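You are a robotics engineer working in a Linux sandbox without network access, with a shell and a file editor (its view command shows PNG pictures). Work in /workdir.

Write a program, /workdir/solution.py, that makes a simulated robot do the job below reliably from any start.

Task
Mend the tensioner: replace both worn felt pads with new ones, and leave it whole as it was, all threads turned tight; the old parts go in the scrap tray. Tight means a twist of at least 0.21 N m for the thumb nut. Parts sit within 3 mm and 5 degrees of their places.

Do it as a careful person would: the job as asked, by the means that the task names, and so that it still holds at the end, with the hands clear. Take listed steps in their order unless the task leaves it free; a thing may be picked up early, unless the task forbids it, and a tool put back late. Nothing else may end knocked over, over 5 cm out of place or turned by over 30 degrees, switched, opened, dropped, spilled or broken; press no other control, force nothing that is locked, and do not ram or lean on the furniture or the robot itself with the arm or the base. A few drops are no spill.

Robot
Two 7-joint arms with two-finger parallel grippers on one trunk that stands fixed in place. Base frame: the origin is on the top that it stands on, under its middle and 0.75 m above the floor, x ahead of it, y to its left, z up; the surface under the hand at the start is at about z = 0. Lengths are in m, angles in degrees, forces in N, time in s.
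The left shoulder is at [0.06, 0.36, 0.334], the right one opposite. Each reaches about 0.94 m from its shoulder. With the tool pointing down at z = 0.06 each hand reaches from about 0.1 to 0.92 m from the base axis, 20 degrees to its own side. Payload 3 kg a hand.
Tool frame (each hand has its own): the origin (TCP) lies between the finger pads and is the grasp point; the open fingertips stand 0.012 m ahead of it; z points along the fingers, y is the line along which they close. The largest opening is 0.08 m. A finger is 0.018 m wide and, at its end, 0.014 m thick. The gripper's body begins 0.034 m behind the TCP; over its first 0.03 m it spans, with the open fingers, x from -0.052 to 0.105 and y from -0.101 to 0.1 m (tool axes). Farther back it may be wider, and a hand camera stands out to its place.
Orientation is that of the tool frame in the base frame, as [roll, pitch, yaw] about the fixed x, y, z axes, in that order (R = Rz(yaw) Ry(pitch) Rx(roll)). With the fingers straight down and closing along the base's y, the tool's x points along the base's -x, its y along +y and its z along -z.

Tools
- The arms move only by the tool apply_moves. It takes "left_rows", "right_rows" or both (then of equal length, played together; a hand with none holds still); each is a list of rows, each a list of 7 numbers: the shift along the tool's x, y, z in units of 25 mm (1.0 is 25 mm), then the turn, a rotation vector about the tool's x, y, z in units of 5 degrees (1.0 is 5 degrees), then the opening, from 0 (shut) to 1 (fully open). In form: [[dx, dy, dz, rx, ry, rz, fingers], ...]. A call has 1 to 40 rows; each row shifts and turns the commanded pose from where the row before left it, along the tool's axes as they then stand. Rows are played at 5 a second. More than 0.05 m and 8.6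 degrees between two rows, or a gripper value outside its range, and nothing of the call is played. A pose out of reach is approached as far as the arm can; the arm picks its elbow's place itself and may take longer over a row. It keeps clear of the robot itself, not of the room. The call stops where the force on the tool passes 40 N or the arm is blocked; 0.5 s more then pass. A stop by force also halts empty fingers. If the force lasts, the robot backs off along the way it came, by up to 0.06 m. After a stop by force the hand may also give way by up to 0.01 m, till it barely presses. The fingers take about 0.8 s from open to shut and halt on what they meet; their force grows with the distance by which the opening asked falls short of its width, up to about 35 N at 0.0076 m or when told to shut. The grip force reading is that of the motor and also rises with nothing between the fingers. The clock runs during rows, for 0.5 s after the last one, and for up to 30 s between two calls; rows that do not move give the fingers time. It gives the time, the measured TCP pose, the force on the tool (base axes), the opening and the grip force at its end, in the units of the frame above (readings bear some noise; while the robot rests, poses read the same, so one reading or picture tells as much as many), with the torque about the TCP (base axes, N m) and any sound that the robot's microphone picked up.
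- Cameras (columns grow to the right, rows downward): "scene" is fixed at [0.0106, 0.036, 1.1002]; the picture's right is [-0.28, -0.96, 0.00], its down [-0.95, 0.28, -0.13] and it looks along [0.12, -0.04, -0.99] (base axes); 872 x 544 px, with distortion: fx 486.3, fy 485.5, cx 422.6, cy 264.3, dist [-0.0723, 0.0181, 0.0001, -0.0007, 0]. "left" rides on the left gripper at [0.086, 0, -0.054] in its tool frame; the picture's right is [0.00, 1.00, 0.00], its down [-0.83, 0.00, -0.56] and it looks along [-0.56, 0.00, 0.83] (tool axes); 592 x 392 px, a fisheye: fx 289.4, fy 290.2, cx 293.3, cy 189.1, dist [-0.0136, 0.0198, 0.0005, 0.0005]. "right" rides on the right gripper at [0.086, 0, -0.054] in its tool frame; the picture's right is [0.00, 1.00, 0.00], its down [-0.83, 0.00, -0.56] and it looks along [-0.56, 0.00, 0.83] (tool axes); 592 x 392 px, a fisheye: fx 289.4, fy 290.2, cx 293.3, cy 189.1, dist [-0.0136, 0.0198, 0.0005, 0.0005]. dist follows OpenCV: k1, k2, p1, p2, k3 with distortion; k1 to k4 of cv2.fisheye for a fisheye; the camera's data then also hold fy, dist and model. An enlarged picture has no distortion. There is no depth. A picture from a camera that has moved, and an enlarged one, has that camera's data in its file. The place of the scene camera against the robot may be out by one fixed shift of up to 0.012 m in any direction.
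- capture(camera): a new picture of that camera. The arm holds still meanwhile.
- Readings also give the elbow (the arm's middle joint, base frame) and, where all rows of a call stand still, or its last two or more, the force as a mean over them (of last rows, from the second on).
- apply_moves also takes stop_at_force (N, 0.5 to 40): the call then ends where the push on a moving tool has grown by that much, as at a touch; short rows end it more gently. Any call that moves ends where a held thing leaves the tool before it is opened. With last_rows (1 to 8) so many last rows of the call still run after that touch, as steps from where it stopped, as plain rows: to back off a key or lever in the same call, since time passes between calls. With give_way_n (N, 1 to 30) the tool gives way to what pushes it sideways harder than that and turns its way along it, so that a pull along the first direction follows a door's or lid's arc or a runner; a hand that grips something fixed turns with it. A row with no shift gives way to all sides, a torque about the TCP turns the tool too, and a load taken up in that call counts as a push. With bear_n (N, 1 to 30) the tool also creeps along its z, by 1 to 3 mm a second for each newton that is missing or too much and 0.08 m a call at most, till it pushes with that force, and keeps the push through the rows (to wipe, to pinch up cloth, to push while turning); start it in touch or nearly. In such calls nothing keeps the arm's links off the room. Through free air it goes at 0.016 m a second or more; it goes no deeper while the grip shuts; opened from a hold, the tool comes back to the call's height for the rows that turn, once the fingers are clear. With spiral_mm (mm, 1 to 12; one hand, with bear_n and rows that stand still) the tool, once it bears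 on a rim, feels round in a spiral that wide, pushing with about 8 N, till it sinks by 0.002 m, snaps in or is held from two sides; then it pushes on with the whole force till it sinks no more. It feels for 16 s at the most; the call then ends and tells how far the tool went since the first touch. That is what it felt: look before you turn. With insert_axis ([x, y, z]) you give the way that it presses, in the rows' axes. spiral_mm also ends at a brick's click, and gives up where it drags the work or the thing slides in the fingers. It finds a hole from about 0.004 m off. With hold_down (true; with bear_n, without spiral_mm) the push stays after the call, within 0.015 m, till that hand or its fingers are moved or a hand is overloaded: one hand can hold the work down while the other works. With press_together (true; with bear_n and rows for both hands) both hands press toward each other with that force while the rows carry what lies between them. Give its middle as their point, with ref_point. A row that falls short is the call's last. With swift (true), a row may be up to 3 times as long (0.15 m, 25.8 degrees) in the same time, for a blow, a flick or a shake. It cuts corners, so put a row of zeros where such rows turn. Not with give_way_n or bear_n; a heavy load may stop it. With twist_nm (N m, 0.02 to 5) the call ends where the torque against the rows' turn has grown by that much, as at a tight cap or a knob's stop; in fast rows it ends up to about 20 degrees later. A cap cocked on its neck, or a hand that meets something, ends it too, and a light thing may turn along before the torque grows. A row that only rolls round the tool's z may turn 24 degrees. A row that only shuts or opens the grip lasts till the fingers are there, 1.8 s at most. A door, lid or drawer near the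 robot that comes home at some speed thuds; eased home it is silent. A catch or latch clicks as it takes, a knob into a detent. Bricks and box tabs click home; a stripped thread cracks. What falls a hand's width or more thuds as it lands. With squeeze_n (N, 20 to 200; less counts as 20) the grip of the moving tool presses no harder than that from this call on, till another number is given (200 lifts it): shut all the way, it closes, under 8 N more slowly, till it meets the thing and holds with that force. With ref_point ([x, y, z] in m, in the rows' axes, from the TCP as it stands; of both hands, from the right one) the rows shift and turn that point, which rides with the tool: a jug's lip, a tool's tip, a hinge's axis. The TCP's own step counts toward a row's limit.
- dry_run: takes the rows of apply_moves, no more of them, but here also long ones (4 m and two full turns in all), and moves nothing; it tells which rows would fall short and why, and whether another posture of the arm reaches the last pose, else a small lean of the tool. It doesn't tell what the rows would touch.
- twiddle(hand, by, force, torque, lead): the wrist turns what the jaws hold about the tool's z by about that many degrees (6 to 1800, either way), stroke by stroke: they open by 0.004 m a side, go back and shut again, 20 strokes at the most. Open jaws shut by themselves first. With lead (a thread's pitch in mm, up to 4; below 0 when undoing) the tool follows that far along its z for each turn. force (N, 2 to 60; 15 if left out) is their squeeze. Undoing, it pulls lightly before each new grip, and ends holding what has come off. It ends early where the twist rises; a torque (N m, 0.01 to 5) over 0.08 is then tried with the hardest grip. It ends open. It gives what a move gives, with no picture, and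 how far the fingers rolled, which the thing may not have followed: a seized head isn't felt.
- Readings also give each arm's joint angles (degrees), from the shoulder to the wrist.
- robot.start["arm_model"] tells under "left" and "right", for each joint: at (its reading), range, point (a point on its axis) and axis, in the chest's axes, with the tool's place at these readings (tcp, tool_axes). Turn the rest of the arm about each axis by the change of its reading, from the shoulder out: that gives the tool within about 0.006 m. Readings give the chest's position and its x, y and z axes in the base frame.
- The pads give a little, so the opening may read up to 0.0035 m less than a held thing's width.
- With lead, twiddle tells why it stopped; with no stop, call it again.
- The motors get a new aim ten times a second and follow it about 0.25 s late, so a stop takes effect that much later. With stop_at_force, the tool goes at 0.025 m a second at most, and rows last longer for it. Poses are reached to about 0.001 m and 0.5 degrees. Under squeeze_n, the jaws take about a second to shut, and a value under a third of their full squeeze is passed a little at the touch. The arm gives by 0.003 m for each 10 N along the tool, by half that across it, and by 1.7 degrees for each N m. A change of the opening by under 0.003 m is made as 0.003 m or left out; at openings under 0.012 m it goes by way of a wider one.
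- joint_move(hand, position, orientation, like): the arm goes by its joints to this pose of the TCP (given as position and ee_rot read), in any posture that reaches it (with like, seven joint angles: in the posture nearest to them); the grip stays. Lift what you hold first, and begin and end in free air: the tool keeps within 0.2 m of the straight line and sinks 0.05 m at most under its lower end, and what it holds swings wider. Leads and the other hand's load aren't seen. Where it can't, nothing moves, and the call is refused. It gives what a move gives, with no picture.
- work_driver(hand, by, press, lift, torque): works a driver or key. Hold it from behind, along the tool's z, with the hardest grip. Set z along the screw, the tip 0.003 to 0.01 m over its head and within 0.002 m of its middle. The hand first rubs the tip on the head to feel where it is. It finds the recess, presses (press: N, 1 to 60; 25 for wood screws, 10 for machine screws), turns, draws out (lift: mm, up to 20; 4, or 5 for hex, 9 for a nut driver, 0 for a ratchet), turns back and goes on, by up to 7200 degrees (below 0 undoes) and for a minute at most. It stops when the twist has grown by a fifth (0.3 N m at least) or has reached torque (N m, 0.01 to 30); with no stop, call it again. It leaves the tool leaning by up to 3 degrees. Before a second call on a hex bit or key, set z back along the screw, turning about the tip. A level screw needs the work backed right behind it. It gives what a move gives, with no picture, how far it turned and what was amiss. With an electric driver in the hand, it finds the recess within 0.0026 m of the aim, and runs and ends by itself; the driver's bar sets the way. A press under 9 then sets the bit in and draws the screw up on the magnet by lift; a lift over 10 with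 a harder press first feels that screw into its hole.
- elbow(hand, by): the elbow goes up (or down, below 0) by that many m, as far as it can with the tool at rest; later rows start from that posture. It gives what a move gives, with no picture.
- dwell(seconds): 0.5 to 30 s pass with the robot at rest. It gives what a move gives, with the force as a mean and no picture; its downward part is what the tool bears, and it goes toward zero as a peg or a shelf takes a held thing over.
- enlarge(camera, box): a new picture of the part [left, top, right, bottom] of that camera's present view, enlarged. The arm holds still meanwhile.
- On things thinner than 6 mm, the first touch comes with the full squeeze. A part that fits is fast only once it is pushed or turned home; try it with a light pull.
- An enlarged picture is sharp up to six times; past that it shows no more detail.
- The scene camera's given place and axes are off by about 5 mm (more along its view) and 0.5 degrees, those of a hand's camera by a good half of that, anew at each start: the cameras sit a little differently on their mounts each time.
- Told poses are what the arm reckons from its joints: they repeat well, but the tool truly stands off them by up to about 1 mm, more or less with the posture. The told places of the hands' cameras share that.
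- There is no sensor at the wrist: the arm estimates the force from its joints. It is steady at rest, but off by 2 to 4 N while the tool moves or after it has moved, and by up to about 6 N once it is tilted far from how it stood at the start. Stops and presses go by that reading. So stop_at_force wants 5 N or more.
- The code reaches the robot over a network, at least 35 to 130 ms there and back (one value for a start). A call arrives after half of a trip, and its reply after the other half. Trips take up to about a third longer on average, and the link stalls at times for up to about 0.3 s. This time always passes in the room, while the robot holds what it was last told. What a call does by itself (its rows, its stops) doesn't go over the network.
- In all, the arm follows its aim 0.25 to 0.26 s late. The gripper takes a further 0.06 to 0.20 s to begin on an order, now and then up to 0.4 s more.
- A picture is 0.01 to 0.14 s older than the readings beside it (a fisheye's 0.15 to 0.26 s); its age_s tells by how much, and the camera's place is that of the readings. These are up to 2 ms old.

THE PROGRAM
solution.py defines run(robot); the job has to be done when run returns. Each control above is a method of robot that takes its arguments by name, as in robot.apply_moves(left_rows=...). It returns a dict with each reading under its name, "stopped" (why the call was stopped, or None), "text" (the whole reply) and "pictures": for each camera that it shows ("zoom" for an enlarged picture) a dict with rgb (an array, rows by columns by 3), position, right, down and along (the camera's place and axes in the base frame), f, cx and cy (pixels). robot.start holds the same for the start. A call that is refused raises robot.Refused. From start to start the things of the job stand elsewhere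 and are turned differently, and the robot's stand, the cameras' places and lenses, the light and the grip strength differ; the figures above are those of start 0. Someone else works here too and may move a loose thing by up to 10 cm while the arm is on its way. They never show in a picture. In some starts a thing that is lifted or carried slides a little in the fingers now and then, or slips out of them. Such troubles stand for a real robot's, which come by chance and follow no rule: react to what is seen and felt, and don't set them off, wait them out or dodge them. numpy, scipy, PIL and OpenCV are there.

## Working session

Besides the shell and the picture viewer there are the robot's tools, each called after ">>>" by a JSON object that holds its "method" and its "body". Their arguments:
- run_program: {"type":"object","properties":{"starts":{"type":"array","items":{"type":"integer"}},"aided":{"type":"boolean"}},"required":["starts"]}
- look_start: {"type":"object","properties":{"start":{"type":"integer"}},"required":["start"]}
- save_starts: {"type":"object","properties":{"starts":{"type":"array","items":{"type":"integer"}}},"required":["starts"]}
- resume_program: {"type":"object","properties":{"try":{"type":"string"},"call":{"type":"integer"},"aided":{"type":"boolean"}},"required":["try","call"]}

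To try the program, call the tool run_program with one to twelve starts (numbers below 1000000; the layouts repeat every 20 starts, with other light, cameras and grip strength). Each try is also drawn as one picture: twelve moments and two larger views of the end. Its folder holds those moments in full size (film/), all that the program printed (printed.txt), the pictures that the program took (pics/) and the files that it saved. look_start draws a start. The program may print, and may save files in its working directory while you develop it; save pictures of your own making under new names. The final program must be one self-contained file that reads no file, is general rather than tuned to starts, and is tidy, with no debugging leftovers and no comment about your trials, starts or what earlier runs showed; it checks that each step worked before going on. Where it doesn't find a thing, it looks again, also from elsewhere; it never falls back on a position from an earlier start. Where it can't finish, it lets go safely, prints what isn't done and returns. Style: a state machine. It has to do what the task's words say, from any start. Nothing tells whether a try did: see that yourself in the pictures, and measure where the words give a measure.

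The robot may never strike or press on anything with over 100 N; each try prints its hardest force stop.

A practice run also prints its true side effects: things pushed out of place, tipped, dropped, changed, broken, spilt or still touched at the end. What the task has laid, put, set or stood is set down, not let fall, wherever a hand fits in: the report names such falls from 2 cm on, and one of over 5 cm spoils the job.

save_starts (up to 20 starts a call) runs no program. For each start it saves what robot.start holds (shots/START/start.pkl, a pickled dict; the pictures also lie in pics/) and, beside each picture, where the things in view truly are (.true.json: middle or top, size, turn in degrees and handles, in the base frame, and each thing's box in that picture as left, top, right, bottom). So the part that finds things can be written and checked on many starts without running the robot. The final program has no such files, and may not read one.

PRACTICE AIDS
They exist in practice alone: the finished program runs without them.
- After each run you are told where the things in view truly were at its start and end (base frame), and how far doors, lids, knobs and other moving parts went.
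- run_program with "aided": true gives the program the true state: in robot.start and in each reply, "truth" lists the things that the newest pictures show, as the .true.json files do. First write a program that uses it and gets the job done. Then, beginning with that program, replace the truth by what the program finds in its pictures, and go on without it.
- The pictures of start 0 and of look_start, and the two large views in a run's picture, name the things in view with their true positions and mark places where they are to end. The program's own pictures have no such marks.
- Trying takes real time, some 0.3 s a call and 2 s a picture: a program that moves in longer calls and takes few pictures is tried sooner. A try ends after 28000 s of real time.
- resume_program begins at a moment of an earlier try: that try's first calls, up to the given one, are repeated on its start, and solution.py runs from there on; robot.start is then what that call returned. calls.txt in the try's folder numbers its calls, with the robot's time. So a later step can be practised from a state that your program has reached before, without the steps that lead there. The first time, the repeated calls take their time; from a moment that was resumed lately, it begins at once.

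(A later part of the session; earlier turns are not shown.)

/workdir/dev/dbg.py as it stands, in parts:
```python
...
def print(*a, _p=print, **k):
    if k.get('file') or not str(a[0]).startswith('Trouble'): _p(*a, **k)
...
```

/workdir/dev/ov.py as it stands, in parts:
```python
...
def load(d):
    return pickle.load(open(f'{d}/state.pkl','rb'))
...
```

```bash
cd /workdir/dev; python - <<'E'
import glob,pickle,numpy as np,collections
R=collections.defaultdict(list)
H={'thumb nut':.016,'wire guard':.008,'pressure plate':.008,'new pad':.01,'worn pad':.01}; N={'new pad':'felt pad','worn pad':'worn felt pad'}
for d in sorted(glob.glob('/workdir/runs/04[0-9]_*')):
    try: S=pickle.load(open(d+'/state.pkl','rb'))
    except Exception: continue
    for s in S.get('searches',[]):
        if not s['truth']: continue
        m=s['p']+s['R']@[0,0,-H[s['kind']]/2]; c=[np.linalg.norm(np.array(t['centre'])-m) for t in s['truth'] if t['name']==N.get(s['kind'],s['kind'])]
        if not c: continue
        tilt=np.degrees(np.arccos(abs(s['R'][2,2])))
        R[s['kind'],min(c)<.008].append((round(s['sure'],2),int(tilt),d[-12:].replace('_start','/')))
for (k,ok),v in sorted(R.items()):
    v.sort(reverse=not ok); print(k,ok,len(v),*['%.2f/%d/%s'%a for a in v[:6]])
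E
```

```text
new pad False 1 0.31/62/045/615
new pad True 43 0.46/0/045/615 0.47/1/045/615 0.48/0/045/615 0.48/0/045/615 0.49/0/045/615 0.49/1/045/615
pressure plate False 8 0.46/80/047/709 0.44/89/047/709 0.44/57/047/709 0.43/9/047/709 0.42/81/047/709 0.41/71/047/709
pressure plate True 16 0.64/1/046/620 0.64/2/042/508 0.66/4/042/508 0.67/8/042/502 0.68/1/046/620 0.68/2/047/711
thumb nut False 4 0.32/74/044/604 0.31/48/044/604 0.29/79/044/604 0.28/40/044/604
thumb nut True 33 0.51/8/042/505 0.53/6/042/508 0.55/11/044/605 0.55/13/042/505 0.56/2/047/704 0.56/87/047/704
wire guard True 29 0.55/17/042/508 0.55/20/042/508 0.59/0/044/605 0.59/2/044/605 0.59/7/042/510 0.60/0/042/508
worn pad True 17 0.53/0/045/614 0.59/4/042/502 0.61/1/042/508 0.64/0/042/509 0.64/1/044/607 0.65/1/046/627
```

```bash
cd /workdir/dev; wc -l src/*; cat build.sh; cat jg.sh; cat src/00_head.py src/10_parts.py
```

```text
   14 src/00_head.py
  161 src/10_parts.py
  221 src/20_vision.py
  144 src/25_find.py
  164 src/27_locate.py
  198 src/30_arm.py
  185 src/40_bench.py
  213 src/45_plan.py
  720 src/50_job.py
 2020 total
#!/bin/bash
# build.sh [final]
cd /workdir/dev
cat src/*.py > /workdir/solution.py
if [ "$1" != final ]; then
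  S=$(python - <<'P'
import re
s=open('/workdir/solution.py').read()
s=s[s.index('# ----- states'):s.index('# ----- what is known')]
print(re.findall(r'def (\w+)\(self\)',s))
P
)
  echo "STATES = $S" >> /workdir/solution.py; cat dbg.py >> /workdir/solution.py
fi
python -m py_compile /workdir/solution.py && python -m pyflakes /workdir/solution.py 2>/dev/null; wc -l /workdir/solution.py
#!/bin/bash
# jg.sh "{'thumb nut':6}" seed stop
/workdir/dev/build.sh; echo "DROPS, SEED, STOP = $1, ${2:-0}, ${3:-True}" >> /workdir/solution.py; cat /workdir/dev/juggle.py >> /workdir/solution.py
"""Mend the wire tensioner: replace its two worn felt pads.

The right arm does the work, guided by its hand camera; the left arm is put out of the way.
Lengths are in metres and angles in degrees unless a name says otherwise.
"""
from copy import copy
from dataclasses import dataclass, replace
from itertools import islice, product, starmap

import cv2
import numpy as np
from scipy.spatial.transform import Rotation


# ---------------------------------------------------------------------------------------------
# The parts
# ---------------------------------------------------------------------------------------------

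@dataclass(frozen=True)
class Kind:
    """Size and look of a part. Its frame lies in the middle of its top, x along its length."""
    name: str
    length: float
    width: float
    height: float
    colour: str
    grip_height: float = 0.0    # of the TCP over its top
    boss: float = 0.0           # how much of the height is a boss under its body
    soft: bool = False
    grooved: bool = False

    @property
    def size(self):
        return np.array([self.length, self.width, self.height])

    @property
    def middle(self):
        return np.array([0.0, 0.0, (self.boss - self.height) / 2])


NUT = Kind('thumb nut', 0.030, 0.030, 0.016, 'yellow', 0.001, boss=0.005)
GUARD = Kind('wire guard', 0.102, 0.044, 0.008, 'yellow', 0.0055)
PLATE = Kind('pressure plate', 0.094, 0.036, 0.008, 'grey', 0.0055)
NEW_PAD = Kind('new pad', 0.088, 0.028, 0.010, 'grey', 0.0045, soft=True)
WORN_PAD = Kind('worn pad', 0.088, 0.028, 0.010, 'grey', 0.0045, soft=True, grooved=True)
TRAY = Kind('scrap tray', 0.150, 0.130, 0.028, 'red')

WORN_STACK = [WORN_PAD, WORN_PAD, PLATE, GUARD]
MENDED_STACK = [NEW_PAD, NEW_PAD, PLATE, GUARD]

STUD_OFFSET = 0.032
STUD_TOP = 0.081
HOLE_RADIUS = 0.0048
BASE_TOP = 0.012
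PEDESTAL_TOP = 0.028
GUARD_TOP = 0.064
NUT_TOP = 0.080
TRAY_FLOOR = 0.004
TRAY_WALL = 0.004
BENCH = (-0.16, 0.70, -0.62, 0.62)

UP = np.array([0.0, 0.0, 1.0])


def turn(axes, degrees):
    return Rotation.from_euler(axes, degrees, degrees=True).as_matrix()


def wrap(degrees, around=0.0, period=360.0):
    return around + (degrees - around + period / 2) % period - period / 2


def direction(degrees):
    return np.array([np.cos(np.radians(degrees)), np.sin(np.radians(degrees)), 0.0])


def apart(a, b):
    """Distance between two points as seen from above."""
    return float(np.hypot(a[0] - b[0], a[1] - b[1]))


def lattice(xs, ys, zs):
    return np.stack(np.meshgrid(xs, ys, zs, indexing='ij'), -1).reshape(-1, 3)


@dataclass(frozen=True, eq=False)
class Frame:
    """A position and an orientation."""
    p: np.ndarray
    R: np.ndarray

    @staticmethod
    def level(x, y, z, yaw=0.0):
        return Frame(np.array([x, y, z], float), turn('z', yaw))

    def __matmul__(self, other):
        return Frame(self.p + self.R @ other.p, self.R @ other.R)

    def inverse(self):
        return Frame(-self.R.T @ self.p, self.R.T)

    def apply(self, points):
        return np.asarray(points) @ self.R.T + self.p

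    def nudged(self, step):
        """This frame after a shift and a rotation vector (radians) along its own axes."""
        return self @ Frame(np.array(step[:3], float), Rotation.from_rotvec(step[3:6]).as_matrix())

    def at_height(self, z):
        return Frame(np.array([self.p[0], self.p[1], z]), self.R)

    def facing(self, yaw):
        """This frame, or the same turned end for end if that lies nearer to a yaw."""
        return self @ Frame.level(0, 0, 0, wrap(self.yaw, yaw, 180) - self.yaw)

    @property
    def yaw(self):
        return float(np.degrees(np.arctan2(self.R[1, 0], self.R[0, 0])))

    @property
    def angle(self):
        return float(np.degrees(Rotation.from_matrix(self.R).magnitude()))


@dataclass(eq=False)
class Part:
    kind: Kind
    pose: Frame
    located: bool = False       # by a search from all sides
    hinders: bool = False       # the hand from getting at another

    @property
    def middle(self):
        return self.pose.apply(self.kind.middle)

    @property
    def tilt(self):
        return float(np.degrees(np.arccos(np.clip(self.pose.R[2, 2], -1, 1))))

    @property
    def is_level(self):
        return self.tilt < 1 or self.tilt > 179

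    @property
    def is_on_edge(self):
        return self.kind is not NUT and self.tilt > 55

    @property
    def lies_on_mat(self):
        """Flat and the right way up."""
        return self.tilt < 1 and abs(self.pose.p[2] - self.kind.height) < 0.002

    @property
    def bearing(self):
        """Which way a bar points as seen from above, or which way a nut is tipped."""
        x, y, _ = self.pose.R[:, 2 if self.kind is NUT and not self.is_level else 0]
        return float(np.degrees(np.arctan2(y, x)))

    @property
    def turned_over(self):
        return Part(self.kind, self.pose @ Frame(2 * self.kind.middle, turn('x', 180)))

    def slope(self, heading):
        """How far the part is tipped up toward a heading."""
        ahead = direction(heading)
        if self.kind is NUT:
            return float(np.degrees(np.arctan2(-self.pose.R[:, 2] @ ahead, self.pose.R[2, 2])))
        return wrap(float(np.degrees(np.arctan2(self.pose.R[2, 0], self.pose.R[:, 0] @ ahead))), 0, 180)

    @staticmethod
    def lying(kind, middle, heading, slope=0.0):
        orientation = turn('yz', [-slope, heading])
        return Part(kind, Frame(middle - orientation @ kind.middle, orientation))
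```

```bash
cd /workdir/dev; cat src/50_job.py | head -420
```

```text
# ---------------------------------------------------------------------------------------------
# The job
# ---------------------------------------------------------------------------------------------

LOOKOUTS = [Stance(np.array(point), heading, pitch) for point, heading, pitch in (
    ([0.36, -0.20, 0.36], -90, 12), ([0.27, 0.10, 0.31], -90, 12), ([0.24, 0.24, 0.31], -90, 20),
    ([0.22, 0.12, 0.31], 0, 12), ([0.24, 0.10, 0.31], -200, 20), ([0.40, -0.25, 0.31], -200, 12),
    ([0.36, -0.15, 0.31], -20, 12))]
OFF_THE_WALL = np.array([-0.04, 0.0, 0.035])
LEFT_ARM_AWAY = dict(position=[0.367, 0.419, 0.832], orientation=[-173.0, 8.9, -179.1],
                     like=[60, -8, -60, 35, 0, 140, 0])

TO_UNDO, OFF, TO_TIGHTEN, TIGHT = 'to undo', 'off', 'to tighten', 'tight'
HALF_TURNS = 13                 # from where a nut's thread takes until it is home
LEAD = 0.000625                 # of half a turn
UNDO_FROM, TIGHTEN_FROM = -160, 20
LEAST_TWIST, AMPLE_TWIST = 0.27, 0.45
PATIENCE, MOST_STEPS = 20, 200


class Job:
    """The state machine. Each state is a method that returns the next state."""

    def __init__(self, robot):
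        self.robot, self.arm, self.left_arm = robot, Arm(robot, 'right'), Arm(robot, 'left')
        self.bench, self.mount, self.mat = Bench(), np.zeros(6), None
        self.site = self.tray = None        # the frames of the guard in its place, and of the tray
        self.stack = list(WORN_STACK)
        self.nuts, self.half_turns = [TO_UNDO, TO_UNDO], [HALF_TURNS, HALF_TURNS]
        self.idle_twist = []
        self.loose, self.scrap = [], []     # parts on the bench; poses of pads in the tray's frame
        self.refuted, self.taken = [], []   # parts that were not there; places found occupied
        self.tried = []                     # grasps and shoves that have not got the part that is sought
        self.held = self.hold = None        # the kind in the hand, and its frame in the tool's
        self.doubts = False                 # whether the last hold could not be made out
        self.astray = None                  # the part to be searched for if the step fails
        self.fell = False                   # whether that part was not set down but slipped out
        self.views, self.tour = [], iter(LOOKOUTS)
        self.resume = self.make_room

    def run(self):
        state, troubles = self.make_room, 0
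        for _ in range(MOST_STEPS):
            try:
                state = state()
            except (Trouble, self.robot.Refused) as trouble:
                print(f'Trouble in {state.__name__}: {trouble}')
                state, troubles = self.recover, troubles + 1
            if state is None:
                return
            if troubles > PATIENCE:
                break
        self.give_up()

    # ----- states: getting ready

    def make_room(self):
        left, right = (arm.stance.shifted(OFF_THE_WALL) for arm in (self.left_arm, self.arm))
        self.left_arm.move(left, left.at_height(0.45), replace(left, p=np.array([0.46, 0.40, 0.68])))
        self.resume = self.survey
        self.robot.joint_move(hand='left', **LEFT_ARM_AWAY)
        self.arm.move(right, right.at_height(0.42), replace(LOOKOUTS[0].at_height(0.42), heading=-135))
        return self.survey

    def survey(self):
        """Find the tensioner by its guard, seen alike from two places."""
        views = []
        for lookout in LOOKOUTS:
            self.arm.move(lookout)
            views.append(self.look())
            guard = find_guard(views[-1])
            if guard and may_reach(over := Stance(guard.at_height(HIGH).p + [-0.02, 0.03, 0], -90, 12)):
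                self.arm.move(over)
                views.append(self.look())
                if (again := find_guard(views[-1])) and apart(guard.p, again.p) < 0.025:
                    self.site, self.views = again.facing(-90), views
                    return self.measure
        raise Trouble('the tensioner is not in sight')

    def measure(self):
        """Look at the guard from all round, for its exact place and the camera's."""
        views = []
        for swing, z in ((0, 0.22), (-80, 0.13), (0, 0.12), (80, 0.13)):
            self.arm.move(Stance(self.site.at_height(z).p, self.site.yaw + swing))
            views.append(self.look())
        mount, site = calibrate(views, self.site, studs_with_nuts)
        if min(support(view, GUARD, site, studs_with_nuts(site)) for view in views) < 0.75:
            raise Trouble('the guard could not be measured')
        self.mount, self.site = mount, site
        for view in [*self.views, views[0]][::-1]:
            view.camera = view.told.nudged(mount)
            self.note_tray(view)
            self.note(view, NEW_PAD)
        self.resume = self.decide
        return self.decide

    def decide(self):
        if self.held is WORN_PAD and self.holds_level():
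            return self.discard
        if self.held is not None:
            if self.held is not self.wanted or not self.holds_squarely():
                return self.set_aside
            return self.start_nut if self.held is NUT else self.fit_part
        if self.astray is not None:
            return self.search
        if not all(part.lies_on_mat for part in self.loose):
            return self.fetch
        if TO_UNDO in self.nuts:
            return self.undo_nut
        if TO_TIGHTEN in self.nuts:
            return self.tighten_nut
        if self.wanted is not None:
            return self.fetch
        return self.lift_off if self.stack != MENDED_STACK[:len(self.stack)] else self.inspect

    # ----- states: taking apart

    def undo_nut(self):
        stud = self.nuts.index(TO_UNDO)
        self.reach_nut(stud, UNDO_FROM)
        for _ in range(HALF_TURNS + 8):
            self.grip_nut(stud, UNDO_FROM)
            self.arm.move(replace(self.arm.stance, heading=UNDO_FROM + 180), swing=22.5)
            self.half_turns[stud] = max(-1, self.half_turns[stud] - 1)
            if self.half_turns[stud] < 0 and self.arm.feel(self.arm.height + 0.008, 8, 0.002, slack=0.01):
                self.nuts[stud], self.held, self.hold = OFF, NUT, plain_hold(NUT)
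                self.rise()
                return self.set_aside
        raise Trouble('a thumb nut does not come off')

    def lift_off(self):
        part = Part(self.stack[-1], self.seat(self.stack))
        self.go(Grasp().stance(part).at_height(TRAVEL))
        self.stack.pop()
        self.astray = part
        if not self.sits(self.look(), part, bare_studs(self.site)):
            raise Trouble(f'the {part.kind.name} is not seen on the stack')
        self.take(part, Grasp())
        return self.decide

    def set_aside(self):
        """Put the held part down on the mat, as nearly flat and upright as the hand can."""
        kind, room, here = self.held, self.room(whole=True), self.arm.stance
        leeway = 0.006 if self.measure_hold() else 0.02
        slope, at_last = righted(kind, Part(kind, here.frame @ self.hold).slope(here.heading) - here.pitch)
        yaws = [here.heading, *range(-270, 90, 45 if self.holds_level() else 15)] if kind is NUT else (-90, -180, 0)
        next_grasp = Grasp(pitch=LEAST_PITCH if at_last == 180 else 0)
        places = (Part.lying(kind, pose.p, pose.yaw, slope).pose
                  for pose in parking_places(kind, yaws, next_grasp, self.site, room, self.loose))
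        goal = self.go_over(room, (self.stance_on(pose, 0.0) for pose in places))
        self.put_down(goal, leeway)
        if abs(slope) < 3:
            self.astray = Part(kind, Frame.level(*self.astray.pose.p[:2], kind.height, self.astray.pose.yaw))
            if self.sight(self.astray):
                self.loose.insert(0, self.astray)
                self.astray = None
        return self.decide

    def discard(self):
        if self.tray is None and not self.look_about(self.note_tray):
            raise Trouble('the scrap tray is nowhere in sight')
        tray = self.tray
        floors = [TRAY_FLOOR + level * WORN_PAD.height for level in range(len(self.scrap) + 1)]
        goal = self.go_over(self.room(), starmap(self.stance_on, tray_places(tray, floors)))
        if not self.note_tray(self.look()):
            if not self.look_about(self.note_tray):
                raise Trouble('the scrap tray is nowhere in sight')
            return self.discard
        if apart(self.tray.p, tray.p) > 0.004 or abs(wrap(self.tray.yaw - tray.yaw)) > 3:
            return self.discard
        self.put_down(goal, 0.012)
        view, pad = self.look(), self.astray.pose
        self.note_tray(view)
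        for seen in patches(view, WORN_PAD, pad.p[2]):
            if self.astray and apart(seen.p, pad.p) < 0.015 and self.in_tray(seen):
                self.scrap.append(self.tray.inverse() @ seen)
                self.astray = None
        return self.decide

    # ----- states: putting together

    def fetch(self):
        """Pick up a part that has fallen awkwardly, or else the one that is wanted next."""
        part = self.sought
        if part is None:
            return self.comb
        askew = abs(wrap(part.bearing - self.site.yaw, 0, 180))
        if part.kind is not NUT and part.tilt < 20 and askew < 8 and apart(part.middle, self.site.p) < 0.005:
            return self.press_home
        room = self.room(but=part)
        options = ((grasp, grasp.stance(part)) for grasp in grasps(part))
        options = {stance: grasp for grasp, stance in options if stance.opening <= WIDE_OPEN}
        for tight in (room, room.snug()):
            way, goal = self.plan(room, tight, (goal for goal in options if tight.takes(goal, opening=part.kind.width)))
            if way:
                break
        else:
            return self.shove
        self.arm.move(*way)
        grasp, planned = options[goal], part.pose
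        for reach in (0.012, 0.016) if part.lies_on_mat else ():
            seen = self.sight(part) or part.located
            if not seen or apart(part.pose.p, planned.p) > reach or abs(wrap(part.pose.yaw - planned.yaw)) > 8:
                self.arm.move(way[-1])
                if not seen:
                    self.loose.remove(part)
                    self.astray = part
                return self.decide
            self.arm.move(grasp.stance(part).raised(NEAR))
        self.loose.remove(part)
        self.take(part, grasp)
        may_be_upside_down = part.kind is NUT and not part.lies_on_mat
        return self.set_aside if may_be_upside_down else self.decide

    def fit_part(self):
        """Lower the held part over the studs."""
        kind = self.held
        seat = self.seat([*self.stack, kind])
        above = seat.at_height(STUD_TOP + kind.height + 0.012)
        self.go(self.stance_for(seat).at_height(TRAVEL))
        self.arm.move(self.stance_for(above))
        if not self.is_held_well():
            self.rise()
            return self.set_aside
        self.arm.settle(self.stance_for(above))
        home = self.stance_for(seat).p[2]
        for force in (6, 8, 10, 12):
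            arrived = self.arm.feel(home - (0.0005 if kind.soft else 0.004), force, 0.002)
            if arrived or self.arm.height < home + 0.002 or not self.grips(kind):
                break
            if (self.arm.frame @ self.hold).p[2] - kind.height > STUD_TOP - 0.008:     # the holes miss the studs
                self.arm.feel_round(8, 3)
        if self.arm.height > home + 0.003:
            raise Trouble(f'the {kind.name} does not go down on the studs')
        self.let_go()
        self.arm.feel(STUD_TOP + 0.014, 10, 0.005)
        self.arm.move(Grasp().stance(Part(kind, seat)).at_height(TRAVEL))
        if not self.sits(self.look(), Part(kind, seat), bare_studs(self.site)):
            raise Trouble(f'the {kind.name} does not sit in its place')
        self.stack.append(kind)
        self.astray = None
        return self.decide

    def start_nut(self):
        stud = self.nuts.index(OFF)
        seat = Frame.level(*studs(self.site)[stud][:2], NUT_TOP + HALF_TURNS * LEAD, TIGHTEN_FROM)
        self.go(self.stance_for(seat).at_height(TRAVEL))
        if not self.is_held_well():
            return self.set_aside
        goal = self.stance_for(seat)
        self.arm.settle(goal.raised(0.015))
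        if self.arm.feel(goal.p[2] - 0.006, shift=0.002):
            raise Trouble('the thumb nut met no stud')
        if self.arm.height > goal.p[2] + 0.004:
            self.arm.feel_round(6, 3)
        if self.arm.height > goal.p[2] + 0.004:
            raise Trouble('the thumb nut does not go onto its stud')
        self.let_go()
        self.nuts[stud], self.half_turns[stud], self.astray = TO_TIGHTEN, 0, None
        return self.tighten_nut

    def tighten_nut(self):
        stud = self.nuts.index(TO_TIGHTEN)
        self.reach_nut(stud, TIGHTEN_FROM)
        twist = 0.0
        for _ in range(HALF_TURNS + 10):
            self.grip_nut(stud, TIGHTEN_FROM)
            end = replace(self.arm.stance, heading=TIGHTEN_FROM - 180)
            if self.half_turns[stud] < HALF_TURNS - 2 and not self.arm.play([end], swing=22.5, twist_nm=0.3):
                self.idle_twist.append(self.arm.read('moment')[2])
            else:
                twist = self.turn_by_feel(end)
            if twist >= LEAST_TWIST:
                break
            self.half_turns[stud] += self.arm.stance.heading < end.heading + 90
        if twist < LEAST_TWIST or self.half_turns[stud] < HALF_TURNS - 4:
            self.nuts[stud], self.half_turns[stud] = TO_UNDO, min(self.half_turns[stud], HALF_TURNS)
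            raise Trouble('a thumb nut does not come home tight on its thread')
        print(f'A thumb nut is tight, at {twist:.2f} N m.')
        self.nuts[stud] = TIGHT
        self.rise()
        return self.decide

    def inspect(self):
        self.go(Stance(self.site.at_height(TRAVEL).p, self.site.yaw))
        if not self.sits(self.look(), Part(GUARD, self.site), studs_with_nuts(self.site)):
            raise Trouble('the guard is not seen in its place')
        self.go(LOOKOUTS[0])
        print('The tensioner is mended.')

    # ----- states: when something has gone wrong

    def recover(self):
        if self.resume != self.decide:
            self.arm.move(self.arm.stance.at_height(max(HIGH, self.arm.stance.p[2])))
            return self.resume
        self.arm.rest()
        if not self.grips(self.held):
            self.fell |= self.held is not None
            self.let_go()
        self.arm.ease()
        self.rise()
        return self.decide if self.held is None else self.set_aside

    def search(self):
        """Find out where a part has got to."""
        lost, self.astray = self.astray, None
        part = self.locate(lost)
        if part is None and lost.kind is not NUT and apart(lost.middle, self.site.p) < 0.015:
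            self.loose.insert(0, Part(lost.kind, self.seat([*self.stack, lost.kind])))      # to be felt for
        elif part is None:
            self.refuted.append(lost)
            raise Trouble(f'the {lost.kind.name} is not near where it was')
        else:
            self.enter(part)
        return self.decide

    def comb(self):
        """Look all over the bench for the part that is wanted: from afar, and then spot by spot."""
        kind = self.wanted
        if self.look_about(lambda view: self.note(view, kind, 0.25)):
            self.astray = self.loose.pop() if kind is NUT else None     # which may lie upside down
            return self.decide
        spots = lattice((0.08, 0.26, 0.44), np.arange(-0.54, 0.55, 0.18), [kind.height])
        for spot in sorted(spots, key=lambda spot: apart(spot, self.site.p)):
            if part := self.locate(Part(kind, Frame.level(*spot))):
                self.enter(part)
                return self.decide
        print(f'The {kind.name} is nowhere on the bench.')
        return self.give_up

    def press_home(self):
        """Feel for a part that has slipped onto the studs and may hang askew there, press it down and take it anew."""
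        part = self.sought
        seat = self.seat([*self.stack, part.kind])
        self.go(Stance(seat.at_height(TRAVEL).p, seat.yaw, opening=0.0))
        self.loose.remove(part)
        if self.arm.feel(seat.p[2] + FINGERTIP - 0.005, 8, 0.002):
            raise Trouble(f'the {part.kind.name} is not on the studs')
        felt = seat.at_height(max(seat.p[2], self.arm.height - FINGERTIP))
        self.rise()
        self.take(Part(part.kind, felt), Grasp())
        return self.decide

    def shove(self):
        """Bring a part that the fingers cannot get round into the open."""
        noted = self.sought
        self.loose.remove(noted)
        part = noted if noted.located else self.locate(noted)
        if part is None:
            self.refuted.append(noted)
            return self.decide
        if apart(part.middle, noted.middle) > 0.01 or part.kind is WORN_PAD and self.in_tray(part.pose):
            self.enter(part)
            return self.decide
        room = self.room(but=part)
        tight, strokes = room.snug(), {}
        for options in shoves(part, tight):
            strokes.update(islice((stroke for stroke in options if all(self.fits(tight, end) for end in stroke)), 40))
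        way, start = self.plan(room, tight, strokes)
        if not way:
            for neighbour in self.loose:
                neighbour.hinders = apart(neighbour.middle, part.middle) < 0.1
            self.loose.insert(0, part)
            self.tried = []
            raise Trouble(f'the hand cannot get at the {part.kind.name}')
        self.astray = part
        self.tried.append(start)
        self.arm.move(*way, start.raised(NEAR))
        on_top = box_of(part).covers(start.p) and not start.opening
        if self.arm.feel(start.p[2] - 0.008 * on_top) != on_top:
            self.arm.play([strokes[start].at_height(self.arm.stance.p[2] - 0.002 * on_top)], 0.004, stop_at_force=20)
            self.bench.clear(box_of(part))
        self.rise()
        return self.search

    def give_up(self):
        try:
            if self.held is not None:
                self.rise()
                self.set_aside()
        except (Trouble, self.robot.Refused):
            self.arm.play([self.arm.stance.at_height(0.012)], 0.004, stop_at_force=6)
        self.arm.fingers(min(WIDE_OPEN, self.arm.read('opening') + 0.02))
        self.arm.play([self.arm.stance.at_height(HIGH)])
        print(f'Not finished. On the studs: {", ".join(kind.name for kind in self.stack) or "nothing"}; '
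              f'thumb nuts: {" and ".join(self.nuts)}; worn pads in the tray: {len(self.scrap)} of 2.')

    # ----- what is known

    @property
    def wanted(self):
        """The kind of part to be brought next, if any."""
        if self.stack.count(WORN_PAD) + len(self.scrap) < 2:
            return WORN_PAD
        if self.stack == MENDED_STACK:
            return NUT if OFF in self.nuts else None
        return MENDED_STACK[len(self.stack)] if self.stack == MENDED_STACK[:len(self.stack)] else None

    @property
    def sought(self):
        """The loose part to be picked up next, if one is known."""
        due = (part for part in self.loose if part.hinders or not part.lies_on_mat or part.kind is self.wanted)
        return min(due, key=lambda part: (not part.hinders, part.lies_on_mat), default=None)

    @property
    def scrapped(self):
        return [Part(WORN_PAD, self.tray @ pose) for pose in self.scrap]

    def enter(self, part):
        """Enter a part that has been found. What fell where it belongs counts as loose, to be set down anew."""
        kind, seat = part.kind, self.seat([*self.stack, part.kind])
        fell, self.fell = self.fell, False
        stud = int(np.argmin([apart(part.pose.p, stud) for stud in studs(self.site)]))
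        if kind is NUT and part.tilt < 1 and apart(part.pose.p, studs(self.site)[stud]) < 0.004:
            self.nuts[stud], self.half_turns[stud] = TO_TIGHTEN if self.stack == MENDED_STACK else TO_UNDO, 0
        elif kind is not NUT and part.is_level and np.linalg.norm(part.pose.p - seat.p) < 0.004 and not fell:
            self.stack.append(kind)
        elif kind is WORN_PAD and self.in_tray(part.pose) and not fell:
            self.scrap.append(self.tray.inverse() @ part.pose)
```

```bash
cd /workdir/dev; sed -n 420,730p src/50_job.py
```

```text
            self.scrap.append(self.tray.inverse() @ part.pose)
        else:
            self.loose.insert(0, part)

    def seat(self, stack):
        """The pose of the top part of a stack."""
        return self.site.at_height(PEDESTAL_TOP + sum(kind.height for kind in stack))

    def room(self, but=None, whole=False):
        """The room on the bench without one of the parts, or as it will be with the tensioner whole."""
        state = () if whole else (self.stack, [nut != OFF for nut in self.nuts])
        boxes = tensioner_boxes(self.site, *state) + (tray_boxes(self.tray) if self.tray else [])
        boxes += [box_of(part) for part in self.loose + self.scrapped if part is not but]
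        return Room(self.bench, boxes + self.taken * whole, [box_of(but)] if but else [])

    def in_tray(self, pose):
        return bool(self.tray and Box(self.tray, TRAY.length, TRAY.width).covers(pose.apply(skin(WORN_PAD))).all())

    def grips(self, kind):
        """Whether the fingers are shut on something about as wide as a part of this kind."""
        return (kind is not None and 0.6 * kind.width < self.arm.read('opening') < kind.width + 0.008
                and self.arm.read('finger_force') > 1.0)

    @property
    def slide(self):
        """How the held part is off a plain hold."""
        return plain_hold(self.held).inverse() @ self.hold

    def holds_level(self):
        return self.slide.angle < 32 and abs(self.slide.R[2, 1]) < 0.1

    def holds_squarely(self):
        squeezed = self.held.soft and self.arm.stance.opening == 0
        return (abs(self.slide.p[0]) < 0.006 and abs(self.slide.p[2]) < 0.003 and not squeezed
                and Part(self.held, self.slide).tilt < 4 and abs(self.slide.yaw) < 2.5)

    def stance_for(self, pose):
        """How the hand must stand for the part that it holds to have a pose."""
        tool = pose @ self.hold.inverse()
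        return Stance.of(tool, self.arm.stance.opening, natural_heading(tool.p))

    def stance_on(self, pose, floor):
        """The same, at the height at which the part, or else the hand, comes down on a floor."""
        stance = self.stance_for(pose)
        lowest = [stance.frame.apply(points)[:, 2].min() - clearance for points, clearance in (
            (self.hold.apply(skin(self.held)), 0), (finger_points(self.held.width + 0.01), FINGER_CLEARANCE + 0.0002),
            (PALM, PALM_CLEARANCE + 0.0002))]
        return stance.raised(floor - min(lowest))

    # ----- looking

    def look(self):
        self.arm.rest()
        picture = self.robot.capture(camera='right')['pictures']['right']
        if self.mat is None:
            self.mat = mat_colour(View(picture, self.mount, (1, 1, 1)))
        view = View(picture, self.mount, self.mat)
        if self.held is not PLATE:      # which mirrors the mat
            self.bench.add(view)
        return view

    def look_about(self, finds):
        """Look from one place after another until a picture shows what is sought. Returns whether one did."""
        for lookout in self.tour:
            way = self.route(self.room(), replace(lookout, opening=self.arm.stance.opening if self.held else WIDE_OPEN))
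            if way:
                self.arm.move(*way)
                if finds(self.look()):
                    return True
        self.tour, self.refuted = iter(LOOKOUTS), []
        return False

    def note(self, view, kind, least=0.5):
        """Remember what may be loose parts of a kind. Returns whether there were new ones."""
        count = len(self.loose)
        for guess in patches(view, kind, kind.height):
            known = any(apart(guess.p, part.pose.p) < 0.02 for part in self.loose + self.scrapped + self.refuted)
            if not known and apart(guess.p, self.site.p) > 0.035 and self.bench.lies_open(kind, guess):
                pose = snap_level(view, kind, guess, 0.008)
                if support(view, kind, pose) > least:
                    self.loose.append(Part(kind, pose))
        return len(self.loose) > count

    def note_tray(self, view):
        tray = find_tray(view, self.tray)
        self.tray = tray or self.tray
        return tray is not None

    def sight(self, part):
        """Bring the pose of a part on the mat up to date. Returns whether it is still there."""
        view = self.look()
        pose = snap_level(view, part.kind, part.pose, 0.012)
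        if not is_there(view, part.kind, pose):
            return False
        part.pose = pose
        return True

    def locate(self, part):
        """Look from all sides round the place where a part was. Returns it as it now lies, or None."""
        spot, room = part.middle, self.room(but=part)
        for _ in range(2):
            views, headings = [], natural_heading(spot) + np.arange(-120, 121, 60)
            for heading in headings[::1 if self.arm.stance.heading < headings[2] else -1]:
                if way := next(filter(None, (self.route(room, stance) for stance in lookouts(spot, heading))), None):
                    self.arm.move(*way)
                    views.append(self.look())
            if len(views) < 2:
                return None
            room = self.room(but=part)
            found, is_sure = make_out(views, part.kind, spot, room)
            if apart(found.middle, spot) < (0.08 if is_sure else 0.03):
                break
            spot = found.middle
        return found if is_sure else None

    def sits(self, view, part, uprights):
        """Whether a part is seen in its place on the studs."""
        pose = vote(view, part.kind, part.pose, (0.0015, 0.0015, 0, 0, 0, 1.5), uprights)
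        pose = fit(view, part.kind, pose, (0.001, 0.001, 0.001, 0, 0, 1), uprights)
        return support(view, part.kind, pose, uprights) > 0.55

    def measure_hold(self):
        """See how the part sits in the fingers. Returns whether that could be told."""
        view, kind, tool = self.look(), self.held, self.arm.frame
        if not self.grips(kind):
            raise Trouble(f'the {kind.name} has left the fingers')
        if self.slide.angle > 45:
            return False
        if kind.soft:       # which is squeezed, and may stay a little askew
            kind = replace(kind, width=min(self.arm.read('opening'), kind.width))
        pose = vote(view, kind, tool @ self.hold, (0.011, 0, 0.004, 0, 8, 6 * kind.soft))
        spin = 0 if kind is NUT else 2 if kind.soft else 0.3
        pose = fit(view, kind, pose, (0.002, 0.0004, 0.002, 0.3, 2, spin))
        if support(view, kind, pose) < 0.6:
            return False
        self.hold = tool.inverse() @ pose
        return True

    def is_held_well(self):
        """If the hold cannot be made out, the part is taken anew once; after that feel has to do."""
        self.doubts = not self.measure_hold() and not self.doubts
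        return not self.doubts and self.holds_squarely()

    # ----- doing

    def fits(self, room, stance, winding=140):
        load = (self.hold.apply(skin(self.held)), self.held.width + 0.01) if self.held else ()
        return may_reach(stance, winding) and room.takes(stance, *load)

    def route(self, room, goal, below=(), kinds=(low_ways, high_ways)):
        """A free way in reach to a stance, from which the hand can go on to those below."""
        here, hub = self.arm.stance, self.site.at_height(TRAVEL).p
        if not self.fits(room, goal):
            return None
        for ways in kinds:
            free = (way for way in ways(here, goal, hub) if all(
                self.fits(room, stance, 160) if ways is low_ways else may_reach(stance, 160)
                for stance in steps(here, way, 0.02, 10)))
            for way in islice(free, 3):
                hitch = self.arm.hitch([*way, *below])
                if hitch is None:
                    return way
                if 'no clear posture' in hitch:
                    return None
        return None

    def plan(self, room, tight, goals):
        """One of the first of these low stances that fit in the tight room, and the way to its hover; or None twice.

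        What slips out on a high way bounces far, so a low way to a worse stance is preferred.
        """
        goals = (goal for goal in goals if self.fits(tight, goal) and self.fits(tight, goal.raised(NEAR))
                 and not goal.is_among(self.arm.balks + self.tried))
        while batch := list(islice(goals, 12 if self.held else 1)):
            for ways, goal in product((low_ways, high_ways), batch):
                if way := self.route(room, hover_over(goal), (goal.raised(NEAR), goal), [ways]):
                    return way, goal
        return None, None

    def go_over(self, room, goals):
        """Carry the held part to over one of these stances. Returns which."""
        way, goal = self.plan(room, room, goals)
        if way is None:
            raise Trouble(f'there is no room to put the {self.held.name} down')
        self.arm.move(*way)
        return goal

    def go(self, goal):
        way = self.route(self.room(), goal)
        if way is None:
            raise Trouble('there is no free way')
        self.arm.move(*way)

    def rise(self):
        """Go up to the height for travel, by feel as long as the fingers are among things."""
        if not self.arm.feel(max(self.arm.stance.p[2], min(self.arm.stance.p[2] + 0.025, 0.105)), 15, 0.005):
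            raise Trouble('the hand is caught')
        self.arm.move(self.arm.stance.at_height(max(TRAVEL, self.arm.stance.p[2])), shift=0.015)

    def shut(self, part):
        """Shut the fingers on a part. Returns whether they hold it.

        To pinch felt they start from close by, and again if they have overshot.
        """
        if not (part.kind.soft and part.is_level):
            self.arm.fingers(0.0)
            return self.grips(part.kind)
        for gap in (0.003, 0.004, 0.0025, 0.005):
            self.arm.fingers(part.kind.width + gap)
            self.arm.fingers(pinch(part.kind))
            self.arm.rest()
            if 1.8 < self.arm.read('finger_force') < 7:
                break
        return self.grips(part.kind)

    def take(self, part, grasp):
        """Shut the fingers on a part and lift it, slowly as long as it may be on the studs."""
        kind, goal, self.astray = part.kind, grasp.stance(part), part
        self.tried.append(goal)
        self.arm.settle(goal.raised(NEAR))
        if not self.arm.feel(goal.p[2], 8) and self.arm.height > goal.p[2] + 0.003:
            raise Trouble(f'the fingers met something over the {kind.name}')
        if grasp.skew and kind.soft:    # a pinch would leave it askew
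            self.arm.fingers(0.0)
        if not self.shut(part):
            raise Trouble(f'the fingers did not shut on the {kind.name}')
        self.held, self.hold = kind, grasp.hold(part)
        self.bench.clear(box_of(part))
        on_studs = apart(goal.p, self.site.p) < 0.06
        if not self.arm.feel(max(goal.p[2] + 0.02, (STUD_TOP + 0.025) * on_studs), 15, 0.004):
            raise Trouble(f'the {kind.name} is caught')
        self.arm.move(replace(hover_over(goal), opening=self.arm.stance.opening), shift=0.02)
        if not self.grips(kind):
            raise Trouble(f'the {kind.name} has left the fingers')
        self.tour, self.refuted, self.tried = iter(LOOKOUTS), [], []

    def put_down(self, goal, leeway):
        kind = self.held
        self.arm.move(goal.raised(NEAR), shift=0.02)
        self.arm.feel(goal.p[2] - (0.0005 if kind.soft else 0.004))
        if self.arm.height > goal.p[2] + leeway:
            self.taken.append(box_of(Part(kind, self.arm.frame @ self.hold)))
            raise Trouble(f'something lies where the {kind.name} was to go')
        self.let_go()
        goal = replace(goal, opening=self.arm.stance.opening)
        self.arm.move(goal.raised(NEAR), hover_over(goal), shift=0.02)

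    def let_go(self):
        """Open the fingers a little. What they held is astray until it has been seen again."""
        opening = self.arm.read('opening')
        if self.held is not None:
            self.astray, opening = Part(self.held, self.arm.frame @ self.hold), max(opening, self.held.width)
        self.held = self.hold = None
        self.arm.fingers(min(WIDE_OPEN, opening + 0.01))

    def nut_stance(self, stud, heading):
        z = NUT_TOP + NUT.grip_height + max(0, HALF_TURNS - self.half_turns[stud]) * LEAD
        return Stance(np.array([*studs(self.site)[stud][:2], z]), heading, opening=NUT.width + 0.01)

    def reach_nut(self, stud, heading):
        goal = self.nut_stance(stud, heading)
        if np.linalg.norm(goal.p - self.arm.stance.p) > 0.008:
            self.go(goal.at_height(TRAVEL))
            self.arm.settle(goal.raised(0.025))
            if not self.arm.feel(goal.p[2], 8, 0.005):
                self.miss_nut(stud)

    def grip_nut(self, stud, heading):
        """Open, swing back to the start of a stroke, and shut on the nut."""
        here, start = self.arm.stance, self.nut_stance(stud, heading)
        self.arm.move(replace(here, opening=start.opening), replace(start, heading=here.heading), start, start,
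                      replace(start, opening=0.0), swing=22.5)
        if abs(self.arm.read('opening') - NUT.width) > 0.004:
            self.miss_nut(stud)

    def miss_nut(self, stud):
        if self.half_turns[stud] < 3:       # so loose that it may have come off
            self.nuts[stud], self.astray = OFF, Part(NUT, Frame.level(*studs(self.site)[stud]))
        raise Trouble('the fingers did not get hold of a thumb nut')

    def turn_by_feel(self, end):
        """Turn a nut on in small steps. Returns the twist at which it came to bear, or 0.

        With a weak grip the fingers ride over the knurl, and so open a little, before the twist is ample.
        The reading has an offset, so the twist is taken as its fall when the fingers open.
        """
        idle = np.median(self.idle_twist or [0.0])
        twists, narrowest = [], self.arm.read('opening')
        for stance in steps(self.arm.stance, [end], 0.01, 6):
            self.arm.move(stance)
            twists.append(self.arm.read('moment')[2])
            narrowest = min(narrowest, self.arm.read('opening'))
            rides, peak = self.arm.read('opening') > narrowest + 0.0004, max(twists[-4:])
            if peak - idle > (LEAST_TWIST if rides else AMPLE_TWIST):
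                self.arm.fingers(NUT.width + 0.01)
                return peak - self.arm.read('moment')[2]
        return 0.0


def run(robot):
    Job(robot).run()
```

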